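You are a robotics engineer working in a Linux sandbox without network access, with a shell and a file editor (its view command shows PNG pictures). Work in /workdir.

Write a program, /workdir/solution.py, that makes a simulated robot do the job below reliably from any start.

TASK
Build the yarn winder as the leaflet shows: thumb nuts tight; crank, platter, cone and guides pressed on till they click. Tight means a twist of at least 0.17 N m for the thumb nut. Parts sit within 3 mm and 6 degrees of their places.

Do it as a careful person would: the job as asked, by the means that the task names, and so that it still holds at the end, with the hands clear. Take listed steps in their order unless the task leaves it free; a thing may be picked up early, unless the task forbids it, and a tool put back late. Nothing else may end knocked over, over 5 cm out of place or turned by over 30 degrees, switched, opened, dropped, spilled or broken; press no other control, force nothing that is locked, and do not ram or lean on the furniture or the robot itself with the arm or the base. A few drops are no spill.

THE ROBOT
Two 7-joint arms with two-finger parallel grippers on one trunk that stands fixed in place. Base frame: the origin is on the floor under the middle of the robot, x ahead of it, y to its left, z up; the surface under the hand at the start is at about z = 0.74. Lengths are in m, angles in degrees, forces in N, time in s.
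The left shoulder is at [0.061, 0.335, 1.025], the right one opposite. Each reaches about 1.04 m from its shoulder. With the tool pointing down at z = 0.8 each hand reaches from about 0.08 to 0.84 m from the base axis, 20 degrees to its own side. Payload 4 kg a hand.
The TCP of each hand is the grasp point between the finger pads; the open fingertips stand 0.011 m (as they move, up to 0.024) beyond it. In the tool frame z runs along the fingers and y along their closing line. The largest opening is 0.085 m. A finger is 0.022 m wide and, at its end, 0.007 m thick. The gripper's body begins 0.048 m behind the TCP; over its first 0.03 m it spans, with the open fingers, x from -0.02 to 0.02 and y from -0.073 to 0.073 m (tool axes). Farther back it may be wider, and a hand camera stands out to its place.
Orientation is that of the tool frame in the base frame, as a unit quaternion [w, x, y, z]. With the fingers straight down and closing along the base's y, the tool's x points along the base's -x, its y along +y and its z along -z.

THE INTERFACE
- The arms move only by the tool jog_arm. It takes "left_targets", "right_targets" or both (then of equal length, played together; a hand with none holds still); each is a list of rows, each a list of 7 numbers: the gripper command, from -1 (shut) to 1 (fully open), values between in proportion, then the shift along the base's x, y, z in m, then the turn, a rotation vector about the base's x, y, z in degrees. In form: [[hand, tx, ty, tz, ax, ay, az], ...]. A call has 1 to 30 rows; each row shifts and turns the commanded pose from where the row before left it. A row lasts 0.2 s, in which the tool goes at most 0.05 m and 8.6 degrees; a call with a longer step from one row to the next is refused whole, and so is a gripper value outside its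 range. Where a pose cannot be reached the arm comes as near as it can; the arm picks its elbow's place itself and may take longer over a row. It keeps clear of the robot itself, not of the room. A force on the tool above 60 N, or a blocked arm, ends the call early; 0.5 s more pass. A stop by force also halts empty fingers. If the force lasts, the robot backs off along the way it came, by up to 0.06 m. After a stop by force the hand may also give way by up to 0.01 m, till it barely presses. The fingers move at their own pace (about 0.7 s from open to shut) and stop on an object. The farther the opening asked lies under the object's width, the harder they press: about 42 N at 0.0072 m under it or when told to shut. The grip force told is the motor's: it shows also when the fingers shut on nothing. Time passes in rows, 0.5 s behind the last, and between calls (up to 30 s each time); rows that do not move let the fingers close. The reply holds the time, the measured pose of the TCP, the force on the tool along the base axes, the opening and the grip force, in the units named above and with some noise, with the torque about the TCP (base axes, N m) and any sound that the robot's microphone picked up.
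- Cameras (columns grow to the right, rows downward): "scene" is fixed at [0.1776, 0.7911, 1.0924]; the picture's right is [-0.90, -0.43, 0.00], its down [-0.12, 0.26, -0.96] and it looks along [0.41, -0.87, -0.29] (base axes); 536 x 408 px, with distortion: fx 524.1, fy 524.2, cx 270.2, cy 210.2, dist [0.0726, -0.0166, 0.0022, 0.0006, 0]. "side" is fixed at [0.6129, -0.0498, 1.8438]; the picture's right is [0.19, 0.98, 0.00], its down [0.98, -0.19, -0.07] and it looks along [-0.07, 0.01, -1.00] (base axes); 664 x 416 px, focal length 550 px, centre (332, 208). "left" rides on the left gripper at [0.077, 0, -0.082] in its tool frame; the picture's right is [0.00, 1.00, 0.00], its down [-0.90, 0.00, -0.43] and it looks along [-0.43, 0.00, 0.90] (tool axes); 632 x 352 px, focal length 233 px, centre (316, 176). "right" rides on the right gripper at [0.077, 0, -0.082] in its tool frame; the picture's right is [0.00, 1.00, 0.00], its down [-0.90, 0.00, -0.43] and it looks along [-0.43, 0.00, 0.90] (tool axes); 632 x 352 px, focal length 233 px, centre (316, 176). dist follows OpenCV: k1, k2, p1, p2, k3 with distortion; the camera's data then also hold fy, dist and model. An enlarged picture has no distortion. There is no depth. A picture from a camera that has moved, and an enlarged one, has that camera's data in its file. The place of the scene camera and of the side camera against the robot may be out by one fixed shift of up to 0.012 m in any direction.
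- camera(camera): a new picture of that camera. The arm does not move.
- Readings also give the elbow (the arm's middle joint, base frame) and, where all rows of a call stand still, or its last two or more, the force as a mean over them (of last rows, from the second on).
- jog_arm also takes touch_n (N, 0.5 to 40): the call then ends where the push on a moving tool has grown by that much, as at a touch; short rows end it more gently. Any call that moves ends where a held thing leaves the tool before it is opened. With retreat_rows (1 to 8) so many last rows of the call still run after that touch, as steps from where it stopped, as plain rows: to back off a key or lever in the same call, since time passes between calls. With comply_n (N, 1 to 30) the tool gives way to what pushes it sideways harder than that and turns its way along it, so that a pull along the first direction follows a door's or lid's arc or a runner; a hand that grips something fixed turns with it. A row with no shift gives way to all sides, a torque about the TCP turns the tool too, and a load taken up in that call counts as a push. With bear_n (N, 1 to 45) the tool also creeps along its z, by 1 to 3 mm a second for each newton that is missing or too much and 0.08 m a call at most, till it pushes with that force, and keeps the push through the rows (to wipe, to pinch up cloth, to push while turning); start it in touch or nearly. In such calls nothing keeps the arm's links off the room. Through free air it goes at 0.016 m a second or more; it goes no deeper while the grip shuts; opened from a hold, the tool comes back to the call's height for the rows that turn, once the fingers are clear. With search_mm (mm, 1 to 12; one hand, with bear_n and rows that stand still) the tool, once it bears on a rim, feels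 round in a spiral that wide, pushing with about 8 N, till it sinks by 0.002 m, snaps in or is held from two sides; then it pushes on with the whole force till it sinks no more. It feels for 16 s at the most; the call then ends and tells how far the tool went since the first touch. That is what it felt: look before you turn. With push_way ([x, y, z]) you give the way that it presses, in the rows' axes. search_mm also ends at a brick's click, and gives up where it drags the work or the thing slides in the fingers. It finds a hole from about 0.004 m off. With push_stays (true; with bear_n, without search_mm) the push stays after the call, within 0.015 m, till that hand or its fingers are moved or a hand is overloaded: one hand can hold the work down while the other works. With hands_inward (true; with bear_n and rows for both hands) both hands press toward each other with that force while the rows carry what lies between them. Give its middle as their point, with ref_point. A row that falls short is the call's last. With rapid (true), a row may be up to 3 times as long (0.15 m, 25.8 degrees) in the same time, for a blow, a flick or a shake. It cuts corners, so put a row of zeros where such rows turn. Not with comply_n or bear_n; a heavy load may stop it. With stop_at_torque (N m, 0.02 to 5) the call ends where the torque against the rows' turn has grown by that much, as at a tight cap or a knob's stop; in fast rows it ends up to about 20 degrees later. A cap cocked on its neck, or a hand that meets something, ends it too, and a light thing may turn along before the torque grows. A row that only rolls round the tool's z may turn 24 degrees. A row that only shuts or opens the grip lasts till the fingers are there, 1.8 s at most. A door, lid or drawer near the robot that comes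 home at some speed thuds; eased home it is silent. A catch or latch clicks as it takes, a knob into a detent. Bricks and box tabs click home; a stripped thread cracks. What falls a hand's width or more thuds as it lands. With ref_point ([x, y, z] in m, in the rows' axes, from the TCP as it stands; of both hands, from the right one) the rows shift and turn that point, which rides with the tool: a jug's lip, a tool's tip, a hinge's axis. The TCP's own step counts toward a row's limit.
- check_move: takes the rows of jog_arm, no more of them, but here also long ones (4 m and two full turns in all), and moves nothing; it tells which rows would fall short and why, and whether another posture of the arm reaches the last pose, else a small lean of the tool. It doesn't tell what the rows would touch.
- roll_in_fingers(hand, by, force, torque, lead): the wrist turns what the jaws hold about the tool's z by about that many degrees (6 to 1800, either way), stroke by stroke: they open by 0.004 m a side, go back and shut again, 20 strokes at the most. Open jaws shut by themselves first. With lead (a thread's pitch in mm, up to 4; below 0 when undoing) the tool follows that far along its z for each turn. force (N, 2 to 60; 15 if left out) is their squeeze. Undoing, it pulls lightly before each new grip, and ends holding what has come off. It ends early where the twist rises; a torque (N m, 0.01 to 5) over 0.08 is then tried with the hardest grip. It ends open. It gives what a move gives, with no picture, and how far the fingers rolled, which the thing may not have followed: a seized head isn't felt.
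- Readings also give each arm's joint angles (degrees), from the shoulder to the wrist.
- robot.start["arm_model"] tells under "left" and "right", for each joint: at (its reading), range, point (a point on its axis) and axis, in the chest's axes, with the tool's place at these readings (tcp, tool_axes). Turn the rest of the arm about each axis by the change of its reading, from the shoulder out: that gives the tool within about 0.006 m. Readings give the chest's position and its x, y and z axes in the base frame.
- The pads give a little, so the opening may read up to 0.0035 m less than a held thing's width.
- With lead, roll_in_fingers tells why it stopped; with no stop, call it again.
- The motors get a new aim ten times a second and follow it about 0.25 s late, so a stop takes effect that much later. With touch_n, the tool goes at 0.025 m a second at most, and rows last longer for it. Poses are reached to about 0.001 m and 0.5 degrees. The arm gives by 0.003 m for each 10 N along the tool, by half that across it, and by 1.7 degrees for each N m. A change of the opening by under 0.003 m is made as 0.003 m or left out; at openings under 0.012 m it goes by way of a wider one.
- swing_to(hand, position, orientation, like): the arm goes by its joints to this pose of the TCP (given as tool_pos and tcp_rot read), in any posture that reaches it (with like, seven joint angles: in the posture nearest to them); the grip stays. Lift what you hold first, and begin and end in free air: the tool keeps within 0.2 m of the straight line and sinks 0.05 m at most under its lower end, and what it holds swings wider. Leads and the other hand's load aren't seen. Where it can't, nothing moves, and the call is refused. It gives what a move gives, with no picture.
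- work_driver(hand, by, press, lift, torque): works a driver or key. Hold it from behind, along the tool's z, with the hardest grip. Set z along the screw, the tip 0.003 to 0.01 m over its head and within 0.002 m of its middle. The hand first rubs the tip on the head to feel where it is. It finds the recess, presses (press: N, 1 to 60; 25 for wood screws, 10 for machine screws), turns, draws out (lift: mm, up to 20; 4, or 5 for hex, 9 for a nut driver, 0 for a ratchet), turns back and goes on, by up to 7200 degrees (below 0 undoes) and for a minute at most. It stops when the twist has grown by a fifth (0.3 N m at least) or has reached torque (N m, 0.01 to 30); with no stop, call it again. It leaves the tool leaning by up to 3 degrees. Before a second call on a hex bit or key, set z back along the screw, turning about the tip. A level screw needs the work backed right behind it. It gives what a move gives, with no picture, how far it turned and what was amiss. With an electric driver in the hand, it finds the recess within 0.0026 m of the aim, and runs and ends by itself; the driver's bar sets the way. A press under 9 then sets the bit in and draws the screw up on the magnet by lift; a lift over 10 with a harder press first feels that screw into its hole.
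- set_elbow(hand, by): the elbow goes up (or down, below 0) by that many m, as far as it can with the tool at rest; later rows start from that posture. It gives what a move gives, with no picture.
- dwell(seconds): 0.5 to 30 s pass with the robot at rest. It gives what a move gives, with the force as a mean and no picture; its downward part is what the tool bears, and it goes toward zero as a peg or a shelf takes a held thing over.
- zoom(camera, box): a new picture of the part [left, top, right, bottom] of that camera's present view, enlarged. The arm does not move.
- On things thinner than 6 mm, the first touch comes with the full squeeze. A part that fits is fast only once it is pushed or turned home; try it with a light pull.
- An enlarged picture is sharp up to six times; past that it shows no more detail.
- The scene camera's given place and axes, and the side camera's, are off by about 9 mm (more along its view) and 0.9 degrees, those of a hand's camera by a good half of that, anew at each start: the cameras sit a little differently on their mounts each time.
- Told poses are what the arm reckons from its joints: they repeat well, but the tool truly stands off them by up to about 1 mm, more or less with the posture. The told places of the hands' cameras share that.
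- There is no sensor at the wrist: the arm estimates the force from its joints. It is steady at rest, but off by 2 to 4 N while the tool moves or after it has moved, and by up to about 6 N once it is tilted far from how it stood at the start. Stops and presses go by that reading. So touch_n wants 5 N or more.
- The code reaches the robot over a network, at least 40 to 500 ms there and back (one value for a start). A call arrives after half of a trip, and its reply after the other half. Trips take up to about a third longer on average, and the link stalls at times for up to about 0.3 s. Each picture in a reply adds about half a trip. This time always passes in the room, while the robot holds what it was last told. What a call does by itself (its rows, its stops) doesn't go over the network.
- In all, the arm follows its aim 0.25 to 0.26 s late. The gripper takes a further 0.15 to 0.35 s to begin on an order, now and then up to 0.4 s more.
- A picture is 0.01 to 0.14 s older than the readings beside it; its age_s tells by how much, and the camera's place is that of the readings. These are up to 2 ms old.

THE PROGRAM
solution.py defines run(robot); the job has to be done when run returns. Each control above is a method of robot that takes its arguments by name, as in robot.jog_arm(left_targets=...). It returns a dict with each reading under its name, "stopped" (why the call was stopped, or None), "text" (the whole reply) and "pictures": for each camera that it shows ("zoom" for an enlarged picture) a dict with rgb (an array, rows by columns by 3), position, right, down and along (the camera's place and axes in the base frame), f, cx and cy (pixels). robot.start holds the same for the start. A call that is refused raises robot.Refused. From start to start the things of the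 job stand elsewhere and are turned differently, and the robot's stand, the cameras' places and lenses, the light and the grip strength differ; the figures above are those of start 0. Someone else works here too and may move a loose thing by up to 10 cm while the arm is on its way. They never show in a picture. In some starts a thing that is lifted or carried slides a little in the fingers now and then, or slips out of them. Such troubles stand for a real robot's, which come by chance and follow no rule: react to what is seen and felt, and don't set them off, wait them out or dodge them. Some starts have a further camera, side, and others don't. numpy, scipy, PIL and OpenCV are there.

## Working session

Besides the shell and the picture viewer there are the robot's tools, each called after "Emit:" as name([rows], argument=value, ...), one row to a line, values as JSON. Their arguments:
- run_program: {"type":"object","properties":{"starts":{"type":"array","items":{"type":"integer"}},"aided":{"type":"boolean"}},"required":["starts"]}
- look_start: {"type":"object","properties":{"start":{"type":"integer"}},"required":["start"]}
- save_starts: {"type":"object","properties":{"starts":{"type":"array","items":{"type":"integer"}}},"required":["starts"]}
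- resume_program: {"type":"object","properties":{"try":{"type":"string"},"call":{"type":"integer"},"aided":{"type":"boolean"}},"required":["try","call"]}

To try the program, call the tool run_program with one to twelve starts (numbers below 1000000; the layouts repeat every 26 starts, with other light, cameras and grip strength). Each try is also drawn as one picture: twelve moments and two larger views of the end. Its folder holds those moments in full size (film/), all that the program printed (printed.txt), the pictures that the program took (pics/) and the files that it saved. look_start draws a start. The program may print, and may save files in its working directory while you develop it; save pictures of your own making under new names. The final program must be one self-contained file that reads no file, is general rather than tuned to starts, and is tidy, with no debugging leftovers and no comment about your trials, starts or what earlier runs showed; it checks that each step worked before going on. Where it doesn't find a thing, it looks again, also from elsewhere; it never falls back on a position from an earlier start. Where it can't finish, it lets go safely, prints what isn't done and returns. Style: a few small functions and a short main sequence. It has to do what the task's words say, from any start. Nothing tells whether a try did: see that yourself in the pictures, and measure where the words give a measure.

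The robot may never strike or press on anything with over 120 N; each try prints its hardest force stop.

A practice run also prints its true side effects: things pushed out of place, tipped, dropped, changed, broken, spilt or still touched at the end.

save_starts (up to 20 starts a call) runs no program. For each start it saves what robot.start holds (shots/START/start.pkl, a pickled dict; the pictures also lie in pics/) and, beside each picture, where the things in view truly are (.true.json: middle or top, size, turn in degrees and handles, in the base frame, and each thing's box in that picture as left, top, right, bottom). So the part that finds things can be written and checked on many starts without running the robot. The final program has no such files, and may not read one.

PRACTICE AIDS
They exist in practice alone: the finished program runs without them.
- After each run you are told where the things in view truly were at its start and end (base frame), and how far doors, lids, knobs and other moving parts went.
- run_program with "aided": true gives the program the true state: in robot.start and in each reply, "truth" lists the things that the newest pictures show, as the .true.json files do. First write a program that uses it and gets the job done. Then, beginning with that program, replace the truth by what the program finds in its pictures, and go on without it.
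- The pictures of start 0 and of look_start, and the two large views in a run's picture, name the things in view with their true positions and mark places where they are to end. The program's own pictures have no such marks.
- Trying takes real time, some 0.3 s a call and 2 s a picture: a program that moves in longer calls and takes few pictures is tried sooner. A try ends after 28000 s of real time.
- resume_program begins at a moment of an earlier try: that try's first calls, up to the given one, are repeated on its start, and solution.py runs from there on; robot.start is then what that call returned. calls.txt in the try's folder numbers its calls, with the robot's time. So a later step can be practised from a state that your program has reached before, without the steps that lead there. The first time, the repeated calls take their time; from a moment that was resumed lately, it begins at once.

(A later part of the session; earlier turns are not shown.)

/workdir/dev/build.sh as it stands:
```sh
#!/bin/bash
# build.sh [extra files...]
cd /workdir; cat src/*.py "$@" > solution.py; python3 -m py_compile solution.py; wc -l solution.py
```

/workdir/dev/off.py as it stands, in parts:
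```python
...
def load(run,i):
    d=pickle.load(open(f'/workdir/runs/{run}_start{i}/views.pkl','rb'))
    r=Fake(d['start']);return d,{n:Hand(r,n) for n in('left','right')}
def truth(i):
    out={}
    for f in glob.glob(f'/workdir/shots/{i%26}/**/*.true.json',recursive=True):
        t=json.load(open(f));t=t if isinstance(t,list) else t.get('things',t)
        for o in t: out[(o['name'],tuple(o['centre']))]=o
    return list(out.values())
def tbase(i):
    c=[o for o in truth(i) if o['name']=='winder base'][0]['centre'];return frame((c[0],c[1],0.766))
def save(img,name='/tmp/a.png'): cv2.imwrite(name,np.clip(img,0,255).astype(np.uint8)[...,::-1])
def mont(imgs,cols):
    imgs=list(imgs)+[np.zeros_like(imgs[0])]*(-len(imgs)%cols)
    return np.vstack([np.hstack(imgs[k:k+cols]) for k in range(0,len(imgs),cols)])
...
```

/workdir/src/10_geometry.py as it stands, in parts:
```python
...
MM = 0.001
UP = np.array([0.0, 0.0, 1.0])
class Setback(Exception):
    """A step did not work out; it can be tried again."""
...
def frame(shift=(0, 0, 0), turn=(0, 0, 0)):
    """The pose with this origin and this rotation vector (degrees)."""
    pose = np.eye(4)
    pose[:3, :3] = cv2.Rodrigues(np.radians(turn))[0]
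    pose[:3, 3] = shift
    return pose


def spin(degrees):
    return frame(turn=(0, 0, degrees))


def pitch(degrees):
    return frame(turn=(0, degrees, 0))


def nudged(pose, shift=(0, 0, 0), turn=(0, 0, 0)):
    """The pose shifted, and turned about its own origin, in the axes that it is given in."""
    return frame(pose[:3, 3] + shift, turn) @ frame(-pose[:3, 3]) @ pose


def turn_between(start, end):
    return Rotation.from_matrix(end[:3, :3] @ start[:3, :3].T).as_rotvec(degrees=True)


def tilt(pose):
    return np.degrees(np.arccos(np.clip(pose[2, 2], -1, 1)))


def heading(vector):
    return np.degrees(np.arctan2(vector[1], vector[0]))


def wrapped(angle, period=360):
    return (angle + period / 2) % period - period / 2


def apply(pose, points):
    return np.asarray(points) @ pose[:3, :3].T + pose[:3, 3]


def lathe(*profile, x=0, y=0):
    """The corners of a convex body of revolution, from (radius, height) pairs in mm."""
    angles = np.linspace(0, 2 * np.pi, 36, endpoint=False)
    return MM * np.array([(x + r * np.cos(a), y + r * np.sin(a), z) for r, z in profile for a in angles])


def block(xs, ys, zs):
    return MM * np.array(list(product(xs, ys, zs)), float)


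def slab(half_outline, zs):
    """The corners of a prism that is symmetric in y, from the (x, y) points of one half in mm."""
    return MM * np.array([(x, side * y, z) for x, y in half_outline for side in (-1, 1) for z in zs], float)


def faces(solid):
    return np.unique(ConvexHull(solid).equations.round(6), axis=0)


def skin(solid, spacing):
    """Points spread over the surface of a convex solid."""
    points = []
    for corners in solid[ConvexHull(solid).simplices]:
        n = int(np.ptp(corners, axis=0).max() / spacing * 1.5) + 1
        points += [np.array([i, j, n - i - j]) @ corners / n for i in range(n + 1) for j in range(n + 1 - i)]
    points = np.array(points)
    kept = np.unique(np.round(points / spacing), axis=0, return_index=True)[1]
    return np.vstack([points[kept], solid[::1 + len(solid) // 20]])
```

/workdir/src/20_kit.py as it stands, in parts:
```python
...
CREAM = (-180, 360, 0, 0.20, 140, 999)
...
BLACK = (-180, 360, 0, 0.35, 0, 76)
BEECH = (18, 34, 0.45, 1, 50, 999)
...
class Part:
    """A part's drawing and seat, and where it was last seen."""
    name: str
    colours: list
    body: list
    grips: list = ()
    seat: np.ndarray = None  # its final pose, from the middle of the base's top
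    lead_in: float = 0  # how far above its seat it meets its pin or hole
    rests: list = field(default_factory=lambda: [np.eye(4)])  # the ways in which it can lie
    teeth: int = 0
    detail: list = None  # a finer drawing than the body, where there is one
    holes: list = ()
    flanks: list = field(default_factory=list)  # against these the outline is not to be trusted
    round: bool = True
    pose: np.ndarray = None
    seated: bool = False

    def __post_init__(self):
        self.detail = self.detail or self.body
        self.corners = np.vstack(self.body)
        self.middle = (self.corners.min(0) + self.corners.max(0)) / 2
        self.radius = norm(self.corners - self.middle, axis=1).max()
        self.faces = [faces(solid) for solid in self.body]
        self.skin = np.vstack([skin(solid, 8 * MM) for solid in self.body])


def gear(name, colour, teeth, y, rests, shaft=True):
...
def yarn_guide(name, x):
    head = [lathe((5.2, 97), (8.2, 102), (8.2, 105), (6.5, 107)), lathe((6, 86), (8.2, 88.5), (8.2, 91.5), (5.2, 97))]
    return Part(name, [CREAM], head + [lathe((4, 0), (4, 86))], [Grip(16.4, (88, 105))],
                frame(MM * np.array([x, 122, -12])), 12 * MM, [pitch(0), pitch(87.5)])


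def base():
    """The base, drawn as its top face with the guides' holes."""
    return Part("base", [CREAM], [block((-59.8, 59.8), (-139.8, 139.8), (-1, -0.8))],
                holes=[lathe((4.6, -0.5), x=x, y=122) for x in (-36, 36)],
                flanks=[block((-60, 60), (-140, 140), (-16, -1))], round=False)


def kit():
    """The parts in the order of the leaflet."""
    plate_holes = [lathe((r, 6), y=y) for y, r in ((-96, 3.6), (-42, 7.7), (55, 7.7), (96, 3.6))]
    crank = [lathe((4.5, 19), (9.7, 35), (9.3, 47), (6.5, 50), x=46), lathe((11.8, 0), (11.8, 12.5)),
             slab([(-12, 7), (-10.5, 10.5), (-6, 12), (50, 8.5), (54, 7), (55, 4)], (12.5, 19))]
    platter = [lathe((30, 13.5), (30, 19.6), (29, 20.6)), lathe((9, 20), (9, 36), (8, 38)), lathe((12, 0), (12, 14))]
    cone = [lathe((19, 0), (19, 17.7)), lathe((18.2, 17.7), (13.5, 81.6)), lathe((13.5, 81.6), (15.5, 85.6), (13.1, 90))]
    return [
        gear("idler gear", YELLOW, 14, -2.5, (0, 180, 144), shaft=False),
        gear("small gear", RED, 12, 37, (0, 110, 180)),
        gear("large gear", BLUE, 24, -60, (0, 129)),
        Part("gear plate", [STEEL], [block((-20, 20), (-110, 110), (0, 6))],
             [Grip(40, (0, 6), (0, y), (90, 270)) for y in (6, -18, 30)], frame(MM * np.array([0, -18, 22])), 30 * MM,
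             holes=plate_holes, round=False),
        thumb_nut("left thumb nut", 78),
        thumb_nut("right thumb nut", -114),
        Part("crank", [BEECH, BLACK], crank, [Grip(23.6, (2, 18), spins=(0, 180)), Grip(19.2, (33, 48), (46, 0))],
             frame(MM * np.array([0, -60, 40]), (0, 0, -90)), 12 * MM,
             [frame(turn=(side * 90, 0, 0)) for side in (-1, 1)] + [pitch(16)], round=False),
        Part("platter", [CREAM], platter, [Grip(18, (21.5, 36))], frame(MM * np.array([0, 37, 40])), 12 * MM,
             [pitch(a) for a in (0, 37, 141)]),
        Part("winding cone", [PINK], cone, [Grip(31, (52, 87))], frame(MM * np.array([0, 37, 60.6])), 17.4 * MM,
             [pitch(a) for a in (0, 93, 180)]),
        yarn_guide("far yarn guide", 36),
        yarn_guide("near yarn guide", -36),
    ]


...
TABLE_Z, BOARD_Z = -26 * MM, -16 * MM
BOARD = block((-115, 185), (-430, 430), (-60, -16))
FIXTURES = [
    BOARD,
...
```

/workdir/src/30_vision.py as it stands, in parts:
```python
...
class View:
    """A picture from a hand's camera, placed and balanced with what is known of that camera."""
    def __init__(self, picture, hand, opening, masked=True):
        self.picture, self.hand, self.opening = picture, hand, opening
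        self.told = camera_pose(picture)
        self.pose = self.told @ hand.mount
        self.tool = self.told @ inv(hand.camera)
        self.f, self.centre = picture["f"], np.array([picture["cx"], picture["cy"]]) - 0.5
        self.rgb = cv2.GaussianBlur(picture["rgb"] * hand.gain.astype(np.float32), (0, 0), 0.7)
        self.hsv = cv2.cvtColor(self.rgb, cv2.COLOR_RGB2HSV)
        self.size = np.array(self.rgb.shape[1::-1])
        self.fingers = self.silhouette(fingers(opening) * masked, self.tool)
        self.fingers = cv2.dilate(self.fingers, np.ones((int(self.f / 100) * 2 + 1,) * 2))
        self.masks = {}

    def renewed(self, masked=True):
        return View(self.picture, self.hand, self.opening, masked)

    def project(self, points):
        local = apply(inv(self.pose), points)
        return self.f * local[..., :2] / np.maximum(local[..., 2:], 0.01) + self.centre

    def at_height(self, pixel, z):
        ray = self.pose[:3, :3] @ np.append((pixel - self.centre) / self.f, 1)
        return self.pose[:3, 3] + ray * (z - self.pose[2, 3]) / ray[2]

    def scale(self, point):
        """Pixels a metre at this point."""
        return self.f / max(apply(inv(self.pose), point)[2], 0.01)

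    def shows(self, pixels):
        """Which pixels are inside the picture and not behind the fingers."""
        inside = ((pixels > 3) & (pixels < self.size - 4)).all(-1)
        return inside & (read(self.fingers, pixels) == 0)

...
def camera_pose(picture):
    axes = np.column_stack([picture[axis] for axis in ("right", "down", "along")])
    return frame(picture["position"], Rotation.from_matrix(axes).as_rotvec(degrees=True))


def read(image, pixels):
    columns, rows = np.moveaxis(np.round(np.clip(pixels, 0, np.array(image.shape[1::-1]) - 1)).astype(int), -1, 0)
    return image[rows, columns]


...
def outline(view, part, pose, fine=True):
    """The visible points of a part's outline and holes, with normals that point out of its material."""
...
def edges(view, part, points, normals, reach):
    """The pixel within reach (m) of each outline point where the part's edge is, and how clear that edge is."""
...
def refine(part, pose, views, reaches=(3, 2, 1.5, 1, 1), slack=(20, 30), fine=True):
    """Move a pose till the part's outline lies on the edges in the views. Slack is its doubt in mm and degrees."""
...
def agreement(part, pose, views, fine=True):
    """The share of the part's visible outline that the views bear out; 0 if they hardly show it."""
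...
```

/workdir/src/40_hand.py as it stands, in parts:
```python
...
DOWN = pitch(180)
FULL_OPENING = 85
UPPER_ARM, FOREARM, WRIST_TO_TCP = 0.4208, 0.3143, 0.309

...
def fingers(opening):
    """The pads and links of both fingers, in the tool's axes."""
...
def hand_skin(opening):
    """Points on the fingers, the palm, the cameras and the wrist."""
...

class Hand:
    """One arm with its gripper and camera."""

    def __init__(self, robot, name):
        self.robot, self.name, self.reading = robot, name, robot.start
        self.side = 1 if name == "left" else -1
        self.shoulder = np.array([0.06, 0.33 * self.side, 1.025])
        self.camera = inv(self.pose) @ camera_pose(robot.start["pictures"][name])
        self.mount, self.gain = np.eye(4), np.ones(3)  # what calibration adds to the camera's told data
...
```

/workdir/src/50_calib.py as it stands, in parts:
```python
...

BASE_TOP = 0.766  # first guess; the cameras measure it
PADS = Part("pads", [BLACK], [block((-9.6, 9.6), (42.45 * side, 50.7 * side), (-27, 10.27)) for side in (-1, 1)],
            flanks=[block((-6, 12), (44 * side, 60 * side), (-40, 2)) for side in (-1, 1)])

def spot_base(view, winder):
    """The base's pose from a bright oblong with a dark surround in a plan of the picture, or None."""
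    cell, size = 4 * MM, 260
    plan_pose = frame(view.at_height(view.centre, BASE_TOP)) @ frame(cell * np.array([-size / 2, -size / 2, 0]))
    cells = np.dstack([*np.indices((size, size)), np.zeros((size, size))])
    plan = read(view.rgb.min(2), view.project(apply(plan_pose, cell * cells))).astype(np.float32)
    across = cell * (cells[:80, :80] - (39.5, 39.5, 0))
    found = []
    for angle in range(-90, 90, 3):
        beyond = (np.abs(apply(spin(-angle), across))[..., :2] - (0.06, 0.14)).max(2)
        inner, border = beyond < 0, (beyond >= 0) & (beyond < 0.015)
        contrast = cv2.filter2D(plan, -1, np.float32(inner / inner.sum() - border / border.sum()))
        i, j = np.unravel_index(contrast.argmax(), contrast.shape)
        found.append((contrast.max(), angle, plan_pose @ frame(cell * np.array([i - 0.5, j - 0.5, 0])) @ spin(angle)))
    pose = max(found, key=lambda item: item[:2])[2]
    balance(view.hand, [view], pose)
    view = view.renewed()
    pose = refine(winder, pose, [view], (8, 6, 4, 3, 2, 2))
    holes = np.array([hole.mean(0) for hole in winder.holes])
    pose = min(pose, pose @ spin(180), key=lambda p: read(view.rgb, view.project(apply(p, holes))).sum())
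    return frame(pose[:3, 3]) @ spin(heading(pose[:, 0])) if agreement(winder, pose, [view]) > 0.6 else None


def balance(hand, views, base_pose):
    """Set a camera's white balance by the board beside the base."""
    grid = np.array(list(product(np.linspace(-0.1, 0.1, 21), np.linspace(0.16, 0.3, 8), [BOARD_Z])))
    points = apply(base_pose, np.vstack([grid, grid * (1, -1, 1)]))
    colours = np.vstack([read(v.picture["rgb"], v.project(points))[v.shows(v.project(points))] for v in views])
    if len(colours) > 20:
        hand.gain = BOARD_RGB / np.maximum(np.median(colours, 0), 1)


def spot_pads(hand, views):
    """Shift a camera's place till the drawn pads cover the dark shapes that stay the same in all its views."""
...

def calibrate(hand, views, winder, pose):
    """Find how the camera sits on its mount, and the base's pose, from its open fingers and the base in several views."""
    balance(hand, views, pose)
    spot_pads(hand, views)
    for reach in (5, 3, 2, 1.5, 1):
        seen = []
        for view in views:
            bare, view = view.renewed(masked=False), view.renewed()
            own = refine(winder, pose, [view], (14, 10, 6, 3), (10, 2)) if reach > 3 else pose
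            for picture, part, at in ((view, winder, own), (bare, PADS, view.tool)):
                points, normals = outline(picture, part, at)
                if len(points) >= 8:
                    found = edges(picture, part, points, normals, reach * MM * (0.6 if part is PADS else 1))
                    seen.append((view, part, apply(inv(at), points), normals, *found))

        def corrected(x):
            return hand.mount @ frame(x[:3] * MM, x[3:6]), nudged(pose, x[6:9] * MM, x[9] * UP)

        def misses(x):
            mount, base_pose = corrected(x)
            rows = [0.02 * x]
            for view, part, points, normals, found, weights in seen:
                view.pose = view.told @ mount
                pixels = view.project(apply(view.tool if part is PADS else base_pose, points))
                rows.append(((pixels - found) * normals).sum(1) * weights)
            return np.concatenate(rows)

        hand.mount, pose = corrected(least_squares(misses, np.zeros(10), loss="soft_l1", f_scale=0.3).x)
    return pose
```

```bash
cd /workdir && python3 - <<'EOF'
p='src/40_hand.py';s=open(p).read()
i=s.index('class Hand:')
s=s[:i]+'''def joint_strain(angles):
    """0 for an easy posture, more toward the joints' limits and a straight wrist, infinite beyond the limits."""
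    _, _, _, bend, twist, flex, roll = np.abs(angles)
    excess = np.array([(45 - bend) / 29, (bend - 120) / 20, (twist - 70) / 70, (30 - flex) / 31, (flex - 97) / 15, (roll - 125) / 32])
    return np.inf if excess.max() > 1 else np.sum(np.maximum(excess, 0) ** 2)


class Hand:
    """One arm with its gripper and camera. Its poses are in the bench's axes, which calibration puts on the base."""

    def __init__(self, robot, name):
        self.robot, self.name, self.reading = robot, name, robot.start
        self.side = 1 if name == "left" else -1
        self.signs = np.array([-self.side, 1, self.side, 1, self.side, 1, self.side])
        self.bench = frame(BASE_GUESS)
        self.wide = robot.start["pictures"][name]
        self.camera = inv(self.bench @ self.pose) @ camera_pose(self.wide)
        self.mount, self.gain = np.eye(4), np.ones(3)  # what calibration adds to the camera's told data
        self.grip = 1.0
        self.load = None  # the part in the fingers, and its pose in the tool's axes
        self.sounds = []

    def __getitem__(self, key):
        return self.reading[f"{self.name}_{key}"]

    @property
    def pose(self):
        turn = Rotation.from_quat(np.roll(self["tcp_rot"], -1)).as_rotvec(degrees=True)
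        return inv(self.bench) @ frame(self["tool_pos"], turn)

    @property
    def opening(self):
        return self["opening"] / MM

    @property
    def shoulder(self):
        return inv(self.bench) @ frame((0.06, 0.33 * self.side, 1.025))

    def call(self, control, **arguments):
        try:
            self.reading = getattr(self.robot, control)(**arguments)
        except self.robot.Refused as refusal:
            raise Setback(f"{control} was refused: {refusal}") from None
        return self.reading["stopped"]

    def posture(self, pose):
        """The joint angles for a pose, with the elbow straight up."""
        pose = inv(self.shoulder) @ pose
        wrist = pose[:3, 3] - WRIST_TO_TCP * pose[:3, 2]
        bend = np.arccos(np.clip((wrist @ wrist - UPPER_ARM ** 2 - FOREARM ** 2) / (2 * UPPER_ARM * FOREARM), -1, 1))
        raised = np.arccos(wrist[2] / norm(wrist)) - np.arctan2(FOREARM * np.sin(bend), UPPER_ARM + FOREARM * np.cos(bend))
        rest = inv(spin(heading(wrist)) @ pitch(np.degrees(raised + bend))) @ pose @ spin(180)
        angles = np.array([heading(wrist), np.degrees(raised), 0, np.degrees(bend),
                           heading(rest[:, 2]), tilt(rest), heading(rest[2] * (-1, 1, 1, 1))])
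        return min(angles, wrapped(angles * (1, 1, 1, 1, 1, -1, 1) + (0, 0, 0, 0, 180, 0, 180)), key=joint_strain)

    def pose_at(self, angles):
        a = angles
        elbow = self.shoulder @ spin(a[0]) @ pitch(a[1]) @ frame(UPPER_ARM * UP, a[2] * UP) @ pitch(a[3])
        return elbow @ frame(FOREARM * UP, a[4] * UP) @ pitch(a[5]) @ frame(WRIST_TO_TCP * UP, (a[6] + 180) * UP)

    def strain(self, pose):
        return joint_strain(self.posture(pose))

    def swing(self, goal):
        """Go by the joints to a pose in free air, which also brings the elbow back up."""
        pose = self.bench @ goal
        orientation = np.roll(Rotation.from_matrix(pose[:3, :3]).as_quat(), 1)
        if self.call("swing_to", hand=self.name, position=pose[:3, 3].tolist(), orientation=orientation.tolist(),
                     like=(self.posture(goal) * self.signs).tolist()):
            raise Setback(f"the {self.name} arm was stopped: {self.reading['stopped']}")

    def jog(self, *path, stride=0.03, pause=0, **options):
        """Move along straight lines through the poses. Returns why the arm stopped early, if it did."""
        rows = []
        for start, end in zip((self.pose,) + path, path):
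            shift, turn = self.bench[:3, :3] @ (end - start)[:3, 3], self.bench[:3, :3] @ turn_between(start, end)
            count = int(max(norm(shift) / stride, norm(turn) / 8)) + 1
            rows += [[self.grip, *(shift / count).tolist(), *(turn / count).tolist()]] * count
        rows += [[self.grip] + [0.0] * 6] * pause
        for k in range(0, len(rows), 30):
            if self.call("jog_arm", **{f"{self.name}_targets": rows[k:k + 30]}, **options):
                break
        return self.reading["stopped"]

    def move(self, *path, **options):
        """A jog that is to meet nothing."""
        if self.jog(*path, **options):
            raise Setback(f"the {self.name} arm was stopped: {self.reading['stopped']}")

    def settle(self, goal):
        """Go to a pose close by, and take out what is left of the way."""
        for _ in range(4):
            if norm((goal - self.pose)[:3, 3]) < 0.3 * MM and norm(turn_between(self.pose, goal)) < 0.2:
                return
            self.move(goal, stride=0.02, pause=1)

    def open_to(self, opening):
        self.grip = float(np.clip(2 * opening / FULL_OPENING - 1, -1, 1))
        self.jog(pause=2)

    def view(self, point=None, radius=None):
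        """A picture; with a point, enlarged so that it shows that radius round it."""
        if point is None:
            return View(self.robot.camera(camera=self.name)["pictures"][self.name], self, self.opening)
        size = np.array(self.wide["rgb"].shape[1::-1])
        x, y, z = apply(inv(self.pose @ self.camera @ self.mount), point)
        centre = self.wide["f"] * np.array([x, y]) / z + (self.wide["cx"], self.wide["cy"])
        half = size / 2 * np.clip(2 * self.wide["f"] * radius * norm([x, y, z]) / z ** 2 / size[1], 0.2, 1)
        corner = np.clip(centre - half, 0, size - 2 * half)
        box = np.round([*corner, *(corner + 2 * half)]).astype(int).tolist()
        return View(self.robot.zoom(camera=self.name, box=box)["pictures"]["zoom"], self, self.opening)

    def aimed(self, point, distance, roll, lean):
        """The pose from which the camera sees a point clear of the fingers. Lean is away from the shoulder."""
        pose = spin(heading(point - self.shoulder[:3, 3])) @ pitch(-lean) @ spin(roll) @ DOWN
        return frame(point - apply(pose @ self.camera, distance * np.array([0, -0.17, 0.985]))) @ pose
'''
s=s.replace('''UPPER_ARM, FOREARM''','''BASE_GUESS = (0.6, 0, 0.766)  # where the first look goes: ahead on the table
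UPPER_ARM, FOREARM''',1)
s=s.replace("- 33\n","- 33\n")
open(p,'w').write(s)

p='src/30_vision.py';s=open(p).read()
s=s.replace("self.told = camera_pose(picture)","self.told = inv(hand.bench) @ camera_pose(picture)")
open(p,'w').write(s)

p='src/50_calib.py';s=open(p).read()
s=s.replace('''BASE_TOP = 0.766  # first guess; the cameras measure it
''','')
s=s.replace("view.at_height(view.centre, BASE_TOP)","view.at_height(view.centre, 0)")
s=s.replace('''def balance(hand, views, base_pose):''','''def balance(hand, views, base_pose=np.eye(4)):''')
i=s.index('def calibrate(')
s=s[:i]+'''def calibrate(hand, views):
    """Find how the camera sits on its mount, and where the bench is, from the open fingers and the base in several views."""
    balance(hand, views)
    spot_pads(hand, views)
    for reach in (5, 3, 2, 1.5, 1):
        seen = []
        for view in views:
            bare, view = view.renewed(masked=False), view.renewed()
            own = refine(BASE, np.eye(4), [view], (14, 10, 6, 3), (10, 2)) if reach > 3 else np.eye(4)
            for picture, part, pose in ((view, BASE, own), (bare, PADS, view.tool)):
                points, normals = outline(picture, part, pose)
                if len(points) >= 8:
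                    found = edges(picture, part, points, normals, reach * MM * (0.6 if part is PADS else 1))
                    seen.append((view, part, apply(inv(pose), points), normals, *found))

        def changes(x):
            return frame(x[:3] * MM, x[3:6]), frame(x[6:9] * MM, x[9] * UP)

        def misses(x):
            mount, bench = changes(x)
            rows = [0.02 * x]
            for view, part, points, normals, found, weights in seen:
                view.pose = view.told @ hand.mount @ mount
                pixels = view.project(apply(view.tool if part is PADS else bench, points))
                rows.append(((pixels - found) * normals).sum(1) * weights)
            return np.concatenate(rows)

        mount, bench = changes(least_squares(misses, np.zeros(10), loss="soft_l1", f_scale=0.3).x)
        hand.mount, hand.bench = hand.mount @ mount, hand.bench @ bench
    return [view.renewed() for view in views]
'''
s=s.replace("def spot_base(view, winder):","def spot_base(view):").replace("refine(winder,","refine(BASE,").replace("in winder.holes","in BASE.holes").replace("agreement(winder,","agreement(BASE,")
open(p,'w').write(s)

p='src/20_kit.py';s=open(p).read()
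i=s.index('def base():');j=s.index('def kit():')
s=s[:i]+'''BASE = Part("base", [CREAM], [block((-59.8, 59.8), (-139.8, 139.8), (-1, -0.8))], round=False,
            holes=[lathe((4.6, -0.5), x=x, y=122) for x in (-36, 36)], flanks=[block((-60, 60), (-140, 140), (-16, -1))])


'''+s[j:]
s=s.replace('''    holes: list = ()
''','''    holes: list = ()
    coloured: slice = slice(None)  # the solids of its body that have its first colour
''',1).replace("coloured: slice = slice(None)  #","coloured: int = None  #").replace("the solids of its body that have its first colour","how many of its body's solids have its first colour, if not all")
s=s.replace('''        self.skin = np.vstack([skin(solid, 8 * MM) for solid in self.body])
''','''        self.skin = np.vstack([skin(solid, 8 * MM) for solid in self.body])
        self.marks = np.vstack([skin(solid, 5 * MM) for solid in self.body[:self.coloured]])
''')
s=s.replace("[pitch(0), pitch(87.5)])","[pitch(0), pitch(87.5)], coloured=2)")
s=s.replace('''    crank = [lathe((4.5, 19), (9.7, 35), (9.3, 47), (6.5, 50), x=46), lathe((11.8, 0), (11.8, 12.5)),
             slab([(-12, 7), (-10.5, 10.5), (-6, 12), (50, 8.5), (54, 7), (55, 4)], (12.5, 19))]''','''    crank = [lathe((11.8, 0), (11.8, 12.5)), slab([(-12, 7), (-10.5, 10.5), (-6, 12), (50, 8.5), (54, 7), (55, 4)], (12.5, 19)),
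             lathe((4.5, 19), (9.7, 35), (9.3, 47), (6.5, 50), x=46)]''')
s=s.replace('[BEECH, BLACK]','[BLACK, BEECH]').replace("+ [pitch(16)], round=False)","+ [pitch(16)], coloured=2, round=False)")
open(p,'w').write(s)
EOF
cat > src/60_search.py <<'EOF'

# ---------------------------------------------------------------- finding the parts

def support(point):
    """The height of what lies under a point: base, board or table."""
    for solid in (BASE.corners, BOARD):
        if (point[:2] > solid.min(0)[:2]).all() and (point[:2] < solid.max(0)[:2]).all():
            return solid[:, 2].max()
    return TABLE_Z


def blobs(part, view):
    """The middles of the patches of the part's colour that are about its size and lie in the working area."""
    mask = cv2.morphologyEx(np.uint8(view.mask(part.colours[0])), cv2.MORPH_OPEN, np.ones((3, 3)))
    _, _, stats, middles = cv2.connectedComponentsWithStats(mask)
    size = np.prod(np.sort(np.ptp(part.marks, axis=0))[1:])
    for area, middle in zip(stats[1:, cv2.CC_STAT_AREA], middles[1:]):
        point = view.at_height(middle, 0)
        on_bench = clearance(point[None], [WORKING_AREA]) < 0 < clearance(np.linspace(point, view.pose[:3, 3], 40), [LEAFLET])
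        if on_bench and 0.1 < area / view.scale(point) ** 2 / size < 3:
            yield middle


def laid(part, turn, view, pixel):
    """The pose, turned thus, in which the part lies on the bench with its coloured middle at this pixel."""
    middle = apply(turn, part.marks.mean(0))
    height = middle[2] - apply(turn, part.corners)[:, 2].min() + turn[2, 3]
    point = view.at_height(pixel, BOARD_Z + height)
    return frame(view.at_height(pixel, support(point) + height) - middle) @ turn


def colour_match(part, pose, views):
    """How well the part's colours fill its silhouette, and end at its outline, in the views that show it."""
    scores = []
    for view in views:
        mask, pixels = view.mask(*part.colours), view.project(apply(pose, part.marks))
        shown = view.shows(pixels)
        if shown.mean() > 0.6:
            middle = pixels.mean(0)
            hull = cv2.convexHull(np.float32(pixels))[:, 0] - middle
            ring = np.vstack([hull + (np.roll(hull, 1, 0) - hull) * share for share in (0, 0.33, 0.67)])
            ring += ring / norm(ring, axis=1)[:, None] * 4 * MM * view.scale(pose[:3, 3])
            inner = middle + 0.9 * (pixels[shown] - middle)
            scores.append(read(mask, inner).mean() - read(mask, middle + ring).mean())
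    return np.sum(scores) / (len(scores) + 0.3)


def showing(part, pose, views):
    return [view for view in views if view.shows(view.project(apply(pose, part.marks))).mean() > 0.6]


def likeness(part, pose, views):
    views = showing(part, pose, views)
    return max(colour_match(part, pose, views), 0) ** 0.5 * agreement(part, pose, views)


def fit(part, pose, views, rough=True):
    """Refine a pose, with a gear's teeth turned to where the views show them."""
    views = showing(part, pose, views)
    if rough:
        pose = refine(part, pose, views, (10, 7, 5, 4, 3), fine=False)
    if part.teeth:
        turned = [pose @ spin(angle) for angle in np.linspace(-180, 180, 8, endpoint=False) / part.teeth]
        pose = max(turned, key=lambda p: agreement(part, p, views))
    return refine(part, pose, views, slack=(3, 6))


def search(part, views, taken):
    """The pose that best explains the views, away from the points that other parts have taken; None if none does."""
    turns = [spin(angle) @ rest for rest in part.rests for angle in range(0, 360, 360 if part.round and tilt(rest) % 180 < 1 else 15)]
    spots, guesses = list(taken), []
    for view in views:
        for pixel in blobs(part, view):
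            point = apply(laid(part, turns[0], view, pixel), part.marks.mean(0))
            if all(norm((point - spot)[:2]) > 12 * MM for spot in spots):
                spots.append(point)
                poses = [laid(part, turn, view, pixel) for turn in turns]
                guesses += [(colour_match(part, pose, views), pose) for pose in poses]
    tried = []
    for score, pose in sorted(guesses, key=lambda guess: -guess[0]):
        if score > 0.1 and len(tried) < 10 and all(apart(part, pose, other) > 8 * MM for other in tried):
            tried.append(pose)
    fits = [fit(part, pose, views) for pose in tried]
    fits = [pose for pose in fits if all(norm(apply(pose, part.middle) - point) > 15 * MM for point in taken)]
    score, pose = max([(likeness(part, pose, views), pose) for pose in fits] + [(0.4, None)], key=lambda found: found[0])
    return pose


def apart(part, pose, other):
    """How far two poses of a part lie from each other, at the worst of its ends; a round part's spin doesn't count."""
    ends = np.outer((part.corners[:, 2].min(), part.corners[:, 2].max()), UP) if part.round else part.corners
    return norm(apply(pose, ends) - apply(other, ends), axis=1).max()
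EOF
python3 - <<'EOF'
p='/workdir/src/10_geometry.py';s=open(p).read()
i=s.index('def faces(');j=s.index('def skin(')
s=s[:i]+'''class Hull:
    """A convex obstacle."""

    def __init__(self, corners):
        self.low, self.high = corners.min(0), corners.max(0)
        self.faces = np.unique(ConvexHull(corners).equations.round(5), axis=0)


def clearance(points, hulls, enough=0.04):
    """About the least distance from the points to the hulls, up to enough; below 0 inside one."""
    least, low, high = enough, points.min(0), points.max(0)
    for hull in hulls:
        if max((hull.low - high).max(), (low - hull.high).max()) < least:
            near = points[np.maximum(hull.low - points, points - hull.high).max(1) < least]
            least = (near @ hull.faces[:, :3].T + hull.faces[:, 3]).max(1).min(initial=least)
    return least


'''+s[j:]
open(p,'w').write(s)
p='/workdir/src/20_kit.py';s=open(p).read()
s=s.replace("        self.faces = [faces(solid) for solid in self.body]\n","")
i=s.index('FIXTURES = [')
s=s[:i]+'''LEAFLET = Hull(MM * np.array([(x, y, z) for x, z in ((182, -26), (372, 242), (400, 242), (400, -26)) for y in (-250, 250)]))
WORKING_AREA = Hull(block((-300, 340), (-580, 600), (-50, 50)))
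FIXTURES = [LEAFLET] + [Hull(solid) for solid in (
    BOARD,
    block((-330, 400), (-900, 600), (-90, -26)),  # table
    block((-60, 60), (-140, 140), (-20, 0)),  # base
    block((-115, 55), (-605, -505), (-30, -4)),  # tray
    block((-28, -6), (-340, -330), (-20, -3)),  # the crank's rest
    *[block((113, 157), (y - 5, y + 5), (-20, -4)) for y in (-78, 62)],  # the plate's rests
    *[lathe((12, -20), (12, 0), x=95, y=y) for y in (-375, 375)],  # the guides' holders
    *[lathe((4, -5), (4, 20), y=y) for y in (-60, -2.5, 37)],  # pins
    *[lathe((r, -5), (r, z), y=y) for y in (-114, 78) for r, z in ((7, 22), (3, 42))],  # studs
)]
'''
s=s.replace("holes=plate_holes, round=False)","[frame(12 * MM * UP), pitch(0)], holes=plate_holes, round=False)")
open(p,'w').write(s)
EOF
cat >> dev/off.py <<'EOF'
def calibrated(run,i):
    d,H=load(run,i);V=[]
    for n,h in H.items():
        h.bench=nudged(tbase(i),(0.004,-0.004,0.002))
        V+=calibrate(h,[View(d[n+'cal'][k],h,85) for k in (1,2,3)]);V+=[View(p,h,85) for p in d[n+'sur']]
    return H,V
EOF
cat > /tmp/t.py <<'EOF'
exec(open('/workdir/dev/off.py').read())
for i in map(int,sys.argv[1:]):
    H,V=calibrated('006',i);parts=kit();T=truth(i)
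    for part in parts:
        t=time.time()
        part.pose=search(part,V,[apply(p.pose,p.middle) for p in parts if p.pose is not None])
        if part.pose is None: print(i,part.name,'NONE',round(time.time()-t,1));continue
        c=apply(tbase(i)@part.pose,part.middle)
        o=min([o for o in T if o['name'] in part.name],key=lambda o:norm(c-o['centre']))
        vs=showing(part,part.pose,V)
        print(i,f'{part.name:16}',((c-o['centre'])*1e3).round(1),'tilt',round(tilt(part.pose)),o.get('tilt'),'like %.2f col %.2f agr %.2f'%(likeness(part,part.pose,V),colour_match(part,part.pose,vs),agreement(part,part.pose,vs)),len(vs),round(time.time()-t,1))
EOF
python3 /tmp/t.py 0 2
```

```text
0 idler gear       [ 0.1 -0.2 -1.2] tilt 19 14 like 0.68 col 0.78 agr 0.76 6 3.1
0 small gear       [-1.  -0.3 -0.9] tilt 1 0 like 0.71 col 0.79 agr 0.80 3 1.7
0 large gear       [ 0.3 -0.1 -0.1] tilt 1 0 like 0.88 col 0.93 agr 0.91 9 7.3
0 gear plate       [ 0.5 -0.2  1.4] tilt 9 0 like 0.72 col 0.66 agr 0.88 12 4.7
0 left thumb nut   [ 0.8 -1.4  1. ] tilt 14 0 like 0.69 col 0.64 agr 0.86 5 1.2
0 right thumb nut  [-0.3 -0.4  3. ] tilt 10 0 like 0.58 col 0.54 agr 0.80 7 0.6
0 crank            [ 2.4 -0.8 -2.2] tilt 81 90 like 0.46 col 0.58 agr 0.60 4 6.6
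0 platter          [ 1.  -0.   0.3] tilt 29 29 like 0.87 col 0.88 agr 0.92 11 3.3
0 winding cone     [ 0.3 -0.1 -0.7] tilt 92 93 like 0.94 col 0.90 agr 0.99 8 1.5
0 far yarn guide   [ 0.6 -0.2  0.8] tilt 0 0 like 0.65 col 0.83 agr 0.71 5 1.7
0 near yarn guide  [-0.3 -0.3  1.4] tilt 0 0 like 0.57 col 0.75 agr 0.65 5 1.6
2 idler gear       [0.4 0.8 0.3] tilt 5 0 like 0.70 col 0.71 agr 0.83 7 1.9
2 small gear       [ 0.3  0.2 -0. ] tilt 0 0 like 0.88 col 0.90 agr 0.93 8 6.4
2 large gear       [ 0.4 -0.6 -0.9] tilt 1 0 like 0.82 col 0.95 agr 0.85 8 10.0
2 gear plate NONE 8.0
2 left thumb nut   [0.9 0.7 2.2] tilt 95 0 like 0.73 col 0.64 agr 0.92 7 1.0
2 right thumb nut  [0.4 0.3 1.4] tilt 13 0 like 0.66 col 0.57 agr 0.88 9 0.6
2 crank            [ 0.6  0.4 -1.2] tilt 74 70 like 0.80 col 0.73 agr 0.93 7 7.0
2 platter          [-0.4  0.5  1.2] tilt 7 0 like 0.92 col 0.85 agr 1.00 4 4.2
2 winding cone     [ 0.1  0.1 -0.7] tilt 93 93 like 0.96 col 0.94 agr 1.00 7 1.9
2 far yarn guide   [0.2 0.2 1.6] tilt 0 0 like 0.69 col 0.90 agr 0.73 5 4.2
2 near yarn guide  [ 0.2 -0.2  0.3] tilt 0 0 like 0.67 col 0.86 agr 0.72 5 3.9
```

```bash
cd /workdir && cat > src/70_bench.py <<'EOF'

# ---------------------------------------------------------------- moving about and looking

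class Bench:
    """The two hands and what is known of the parts."""

    def __init__(self, robot):
        self.hands = [Hand(robot, name) for name in ("left", "right")]
        self.parts = kit()
        self.working = None  # the hand that is not parked

    def obstacles(self, but=None):
        known = [part for part in self.parts if part.pose is not None and part is not but]
        return FIXTURES + [Hull(apply(part.pose, solid)) for part in known for solid in part.body]

    def travel(self, hand, goal):
        """Rise as far as the way needs, swing over and come down at the goal."""
        if self.working not in (None, hand):
            self.park(self.working)
        self.working = hand
        held, points = None, hand_skin(FULL_OPENING)
        if hand.load:
            held, points = hand.load[0], np.vstack([points, apply(hand.load[1], hand.load[0].skin)])
        obstacles, here = self.obstacles(but=held), hand.pose
        drift = hand["joint angles"] * hand.signs - hand.posture(here)
        for level in min(here[2, 3], goal[2, 3]) + np.arange(0, 0.3, 0.01):
            start, end = (nudged(pose, max(level - pose[2, 3], 0) * UP) for pose in (here, goal))
            way = np.linspace(hand.posture(start) + drift, hand.posture(end), 25)
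            if all(clearance(apply(hand.pose_at(angles), points), obstacles) > 0.02 for angles in way):
                break
        else:
            raise Setback("no clear way was found")
        if level > here[2, 3]:
            hand.move(start)
        hand.swing(end)
        if level > goal[2, 3]:
            hand.move(goal, stride=0.02)

    def park(self, hand):
        self.travel(hand, hand.shoulder @ frame((0.3, 0.16 * hand.side, 0.05)) @ spin(180) @ DOWN)
        self.working = None

    def look(self, hand, point, distance, roll, lean, radius=None):
        self.travel(hand, hand.aimed(np.array(point), distance, roll, lean))
        hand.call("dwell", seconds=0.5)
        return hand.view(point, radius) if radius else hand.view()

    def find_base(self):
        """Put the bench's axes on the base."""
        for (y, roll), hand in product(((0, 130), (0.15, 230), (-0.15, 180), (0.3, 150), (-0.3, 210)), self.hands):
            pose = spot_base(self.look(hand, (0, y, 0), 0.42, roll, 25))
            if pose is not None:
                for each in self.hands:
                    each.bench = each.bench @ pose
                return
        raise Setback("the winder's base was not found")

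    def calibrate(self, hand):
        return calibrate(hand, [self.look(hand, (0, 0, 0), distance, roll, 12)
                                for distance, roll in ((0.3, 110), (0.27, 180), (0.3, 250))])

    def survey(self, hand):
        """Wide views of this hand's half of the bench."""
        stops = ((0.15, 180), (0.33, 180 + 70 * hand.side), (0.42, 180))
        return [self.look(hand, (0.03, y * hand.side, 0), 0.34, roll, 12) for y, roll in stops]

    def locate(self, part, views):
        taken = [apply(other.pose, other.middle) for other in self.parts if other is not part and other.pose is not None]
        part.pose = search(part, views, taken)
EOF
cat > dev/collect.py <<'EOF'


import pickle, time
def run(robot):
    b=Bench(robot);out={}
    b.park(b.hands[1]);b.find_base();V=[]
    for h in b.hands:
        V+=b.calibrate(h)+b.survey(h)
    out['start']=robot.start
    out['cal']={h.name:(h.bench,h.mount,h.gain) for h in b.hands}
    out['survey']=[(v.hand.name,v.picture) for v in V]
    for p in b.parts: b.locate(p,V)
    out['poses']={p.name:p.pose for p in b.parts}
    for p in sorted([p for p in b.parts if p.pose is not None],key=lambda p:p.pose[1,3]):
        c=apply(p.pose,p.middle);h=b.hands[int(c[1]+b.hands[0].bench[1,3]<0)];vs=[]
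        for roll,lean in ((50,25),(115,10),(180,5),(180,40),(245,10),(310,25)):
            for d in (0.17,0.21,0.26):
                g=h.aimed(c,d,roll,lean)
                if h.strain(g)<1.5 and clearance(apply(g,hand_skin(85)),b.obstacles())>0.02:
                    try: vs.append((h.name,b.look(h,c,d,roll,lean,p.radius*1.2).picture))
                    except Setback as e: print(p.name,e)
                    break
        out[p.name]=vs
    pickle.dump(out,open('views.pkl','wb'))
EOF
dev/build.sh dev/collect.py; cat > /tmp/t.py <<'EOF'
exec(open('/workdir/dev/off.py').read())
d,H=load('006',0)
for h in H.values():
    print(h.pose_at(h['joint angles']*h.signs)-h.pose)
    g=h.shoulder @ frame((0.3, 0.16 * h.side, 0.05)) @ spin(180) @ DOWN;print(h.posture(g),np.abs(h.pose_at(h.posture(g))-g).max())
    for dd,r in ((0.3, 110), (0.27, 180), (0.3, 250)): g=h.aimed(np.zeros(3),dd,r,12);print(h.posture(g).round(),g[:3,3])
    g=h.aimed(np.zeros(3),0.2,180,60);print(h.posture(g),np.abs(h.pose_at(h.posture(g))-g).max())
print(len(hand_skin(85)))
EOF
python3 /tmp/t.py
```

```text
796 solution.py
[[-0.     -0.0019  0.0001  0.0052]
 [-0.0019  0.      0.0008 -0.0009]
 [-0.0001  0.0008  0.     -0.0025]
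 [ 0.      0.      0.      0.    ]]
[28.0725  4.3067  0.     96.8123  0.     78.881  28.0725] 3.6160441445769717e-16
[-32.  33.   0.  76.   0.  58.  70.] [-0.0378  0.0186  0.2037]
[-31.  35.   0.  79.   0.  54.  -0.] [-0.0352  0.0214  0.1744]
[-31.  33.   0.  76.  -0.  58. -70.] [-0.0337  0.025   0.2038]
[-31.4329  56.6534   0.     140.8394 179.9971  77.4929 179.999 ] 4.440892098500626e-16
[[-0.     -0.0004 -0.0018 -0.0125]
 [-0.0004 -0.     -0.0001 -0.0013]
 [ 0.0018 -0.0001 -0.      0.0047]
 [ 0.      0.      0.      0.    ]]
[-28.0725   4.3067   0.      96.8123  -0.      78.881  -28.0725] 2.220446049250313e-16
[31. 33.  0. 77.  0. 58. 69.] [-0.0342 -0.0258  0.2024]
[31. 35.  0. 79.  0. 54. -0.] [-0.0344 -0.0222  0.1733]
[ 32.  33.   0.  76.  -0.  58. -70.] [-0.0365 -0.0183  0.2029]
[ 31.2176  56.6929   0.     140.6379 179.8119  77.3307 179.9353] 3.3306690738754696e-16
1478
```

Emit:
run_program(starts=[0,2,12,15])

```text
start 0: the program ran to its end; ended at 618 s after 238 calls; force stops 0; side effects: none; picture: runs/007_start0/film.png
truly, at the start (base frame, m): large gear middle [0.488, -0.279, 0.775], turned 167.0 degrees; idler gear middle [0.793, 0.264, 0.755], turned 179.0 degrees; small gear middle [0.548, 0.372, 0.775], turned 164.0 degrees; gear plate middle [0.723, -0.048, 0.765], turned -90.0 degrees; thumb nut middle [0.711, 0.239, 0.757], turned -179.0 degrees; yarn guide middle [0.683, 0.335, 0.803], turned -90.0 degrees; thumb nut middle [0.656, -0.459, 0.757], turned 46.0 degrees; yarn guide middle [0.683, -0.415, 0.803], turned -90.0 degrees; crank middle [0.51, -0.383, 0.761], turned -105.0 degrees; platter middle [0.454, -0.017, 0.762], turned 41.0 degrees; winding cone middle [0.72, -0.229, 0.768], turned -159.0 degrees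; winder base middle [0.588, -0.04, 0.779], turned -90.0 degrees; yarn winder board middle [0.623, -0.04, 0.753], turned -90.0 degrees; pink tray middle [0.558, -0.595, 0.751], turned 0.0 degrees; yarn winder leaflet middle [0.88, -0.06, 0.873], turned -89.0 degrees
truly, at the end (base frame, m): large gear middle [0.488, -0.279, 0.775], turned 167.0 degrees; idler gear middle [0.793, 0.264, 0.755], turned 179.0 degrees; small gear middle [0.548, 0.372, 0.775], turned 164.0 degrees; gear plate middle [0.723, -0.048, 0.765], turned -90.0 degrees; thumb nut middle [0.711, 0.239, 0.757], turned -179.0 degrees; yarn guide middle [0.683, 0.335, 0.803], turned -90.0 degrees; thumb nut middle [0.656, -0.459, 0.757], turned 46.0 degrees; yarn guide middle [0.683, -0.415, 0.803], turned -90.0 degrees; crank middle [0.51, -0.383, 0.761], turned -105.0 degrees; platter middle [0.454, -0.017, 0.762], turned 41.0 degrees; winding cone middle [0.72, -0.229, 0.768], turned -159.0 degrees; pink tray middle [0.558, -0.595, 0.751], turned 0.0 degrees; winder base middle [0.588, -0.04, 0.779], turned -90.0 degrees; yarn winder board middle [0.623, -0.04, 0.753], turned -90.0 degrees; pincushion middle [0.328, -0.8, 0.757], turned -90.0 degrees

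start 2: the program ran to its end; ended at 546 s after 219 calls; force stops 0; side effects: none; picture: runs/007_start2/film.png
truly, at the start (base frame, m): large gear middle [0.573, -0.094, 0.775], turned 19.0 degrees; idler gear middle [0.597, 0.405, 0.76], turned 17.0 degrees; small gear middle [0.486, 0.358, 0.775], turned 179.0 degrees; gear plate middle [0.723, 0.102, 0.765], turned -90.0 degrees; thumb nut middle [0.767, 0.399, 0.757], turned 165.0 degrees; yarn guide middle [0.683, 0.485, 0.803], turned -90.0 degrees; thumb nut middle [0.653, -0.159, 0.757], turned 6.0 degrees; yarn guide middle [0.683, -0.265, 0.803], turned -90.0 degrees; crank middle [0.46, -0.163, 0.757], turned 100.0 degrees; platter middle [0.508, 0.443, 0.769], turned -115.0 degrees; winding cone middle [0.738, -0.099, 0.768], turned 66.0 degrees; winder base middle [0.588, 0.11, 0.779], turned -90.0 degrees; pink tray middle [0.558, -0.445, 0.751], turned 0.0 degrees; yarn winder board middle [0.623, 0.11, 0.753], turned -90.0 degrees
truly, at the end (base frame, m): large gear middle [0.573, -0.094, 0.775], turned 19.0 degrees; idler gear middle [0.597, 0.405, 0.76], turned 17.0 degrees; small gear middle [0.486, 0.358, 0.775], turned 179.0 degrees; gear plate middle [0.723, 0.102, 0.765], turned -90.0 degrees; thumb nut middle [0.767, 0.399, 0.757], turned 165.0 degrees; yarn guide middle [0.683, 0.485, 0.803], turned -90.0 degrees; thumb nut middle [0.653, -0.159, 0.757], turned 6.0 degrees; yarn guide middle [0.683, -0.265, 0.803], turned -90.0 degrees; crank middle [0.46, -0.163, 0.757], turned 100.0 degrees; platter middle [0.508, 0.443, 0.769], turned -115.0 degrees; winding cone middle [0.738, -0.099, 0.768], turned 66.0 degrees; pincushion middle [0.328, -0.65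, 0.757], turned -90.0 degrees; yarn winder board middle [0.623, 0.11, 0.753], turned -90.0 degrees; winder base middle [0.588, 0.11, 0.779], turned -90.0 degrees; pink tray middle [0.558, -0.445, 0.751], turned 0.0 degrees; yarn winder leaflet middle [0.87, 0.11, 0.873], turned -90.0 degrees

start 12: the program ran to its end; ended at 566 s after 233 calls; force stops 0; side effects: none; picture: runs/007_start12/film.png
truly, at the start (base frame, m): large gear middle [0.523, -0.371, 0.775], turned -65.0 degrees; idler gear middle [0.665, 0.338, 0.76], turned 146.0 degrees; small gear middle [0.482, 0.271, 0.775], turned -170.0 degrees; gear plate middle [0.723, -0.098, 0.765], turned -90.0 degrees; thumb nut middle [0.593, 0.338, 0.757], turned -62.0 degrees; yarn guide middle [0.683, 0.285, 0.803], turned -90.0 degrees; thumb nut middle [0.615, -0.513, 0.757], turned 172.0 degrees; yarn guide middle [0.683, -0.465, 0.803], turned -90.0 degrees; crank middle [0.541, -0.485, 0.761], turned 148.0 degrees; platter middle [0.458, 0.087, 0.759], turned 101.0 degrees; winding cone middle [0.683, -0.305, 0.795], turned -90.0 degrees; winder base middle [0.588, -0.09, 0.779], turned -90.0 degrees; pink tray middle [0.558, -0.645, 0.751], turned 0.0 degrees; yarn winder board middle [0.623, -0.09, 0.753], turned -90.0 degrees
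truly, at the end (base frame, m): large gear middle [0.523, -0.371, 0.775], turned -65.0 degrees; idler gear middle [0.665, 0.338, 0.76], turned 146.0 degrees; small gear middle [0.482, 0.271, 0.775], turned -170.0 degrees; gear plate middle [0.723, -0.098, 0.765], turned -90.0 degrees; thumb nut middle [0.593, 0.338, 0.757], turned -62.0 degrees; yarn guide middle [0.683, 0.285, 0.803], turned -90.0 degrees; thumb nut middle [0.615, -0.513, 0.757], turned 172.0 degrees; yarn guide middle [0.683, -0.465, 0.803], turned -90.0 degrees; crank middle [0.541, -0.485, 0.761], turned 148.0 degrees; platter middle [0.458, 0.087, 0.759], turned 101.0 degrees; winding cone middle [0.683, -0.305, 0.795], turned -90.0 degrees; pink tray middle [0.558, -0.645, 0.751], turned 0.0 degrees; yarn winder board middle [0.623, -0.09, 0.753], turned -90.0 degrees; winder base middle [0.588, -0.09, 0.779], turned -90.0 degrees

start 15: the program ran to its end; ended at 495 s after 209 calls; force stops 0; side effects: none; picture: runs/007_start15/film.png
truly, at the start (base frame, m): large gear middle [0.466, -0.127, 0.774], turned -87.0 degrees; idler gear middle [0.673, 0.41, 0.755], turned -123.0 degrees; small gear middle [0.492, 0.17, 0.775], turned -116.0 degrees; gear plate middle [0.723, -0.048, 0.765], turned -90.0 degrees; thumb nut middle [0.603, 0.351, 0.757], turned -103.0 degrees; yarn guide middle [0.683, 0.335, 0.803], turned -90.0 degrees; thumb nut middle [0.663, -0.319, 0.757], turned 77.0 degrees; yarn guide middle [0.683, -0.415, 0.803], turned -90.0 degrees; crank middle [0.451, -0.35, 0.753], turned -56.0 degrees; platter middle [0.566, 0.252, 0.769], turned 170.0 degrees; winding cone middle [0.704, -0.239, 0.768], turned 57.0 degrees; winder base middle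 [0.588, -0.04, 0.779], turned -90.0 degrees; yarn winder board middle [0.623, -0.04, 0.753], turned -90.0 degrees; yarn winder leaflet middle [0.879, -0.102, 0.873], turned -90.0 degrees
truly, at the end (base frame, m): large gear middle [0.466, -0.127, 0.774], turned -87.0 degrees; idler gear middle [0.673, 0.41, 0.755], turned -123.0 degrees; small gear middle [0.492, 0.17, 0.775], turned -116.0 degrees; gear plate middle [0.723, -0.048, 0.765], turned -90.0 degrees; thumb nut middle [0.603, 0.351, 0.757], turned -103.0 degrees; yarn guide middle [0.683, 0.335, 0.803], turned -90.0 degrees; thumb nut middle [0.667, -0.391, 0.757], turned 88.0 degrees; yarn guide middle [0.683, -0.415, 0.803], turned -90.0 degrees; crank middle [0.451, -0.35, 0.753], turned -56.0 degrees; platter middle [0.566, 0.252, 0.769], turned 170.0 degrees; winding cone middle [0.699, -0.236, 0.767], turned 139.0 degrees; pink tray middle [0.558, -0.595, 0.751], turned 0.0 degrees; yarn winder board middle [0.623, -0.04, 0.753], turned -90.0 degrees; winder base middle [0.588, -0.04, 0.779], turned -90.0 degrees; pincushion middle [0.328, -0.8, 0.757], turned -90.0 degrees
```

```bash
cd /workdir; cat > /tmp/t.py <<'EOF'
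exec(open('/workdir/dev/off.py').read())
d=pickle.load(open('runs/007_start15/views.pkl','rb'))
ims=[p['rgb'] for n,p in d['survey'][6:]]
for k in d:
    if k in d['poses']: print(k,len(d[k]),d['poses'][k][:3,3],round(tilt(d['poses'][k])))
print([k for k,v in d['poses'].items() if v is None])
for k in ('right thumb nut','left thumb nut','winding cone'):
    if k in d and d['poses'][k][1,3]<0: ims+=[p['rgb'] for n,p in d[k]]
save(cv2.resize(mont(ims,3),None,fx=.66,fy=.66,interpolation=cv2.INTER_AREA))
EOF
python3 /tmp/t.py
```

```text
far yarn guide 6 [ 0.0953 -0.3748 -0.0162] 1
crank 3 [-0.1281 -0.2819 -0.0111] 96
left thumb nut 6 [ 0.0689 -0.2787 -0.0053] 108
winding cone 6 [ 0.091  -0.2359  0.0047] 93
large gear 5 [-0.1152 -0.0873 -0.0166] 16
gear plate 6 [ 0.1344 -0.0259 -0.0014] 9
small gear 5 [-0.096   0.2105 -0.016 ] 1
platter 5 [-0.0217  0.2942  0.0193] 174
right thumb nut 5 [ 0.0148  0.3888 -0.0124] 11
idler gear 6 [ 0.0857  0.4481 -0.021 ] 14
['near yarn guide']
```

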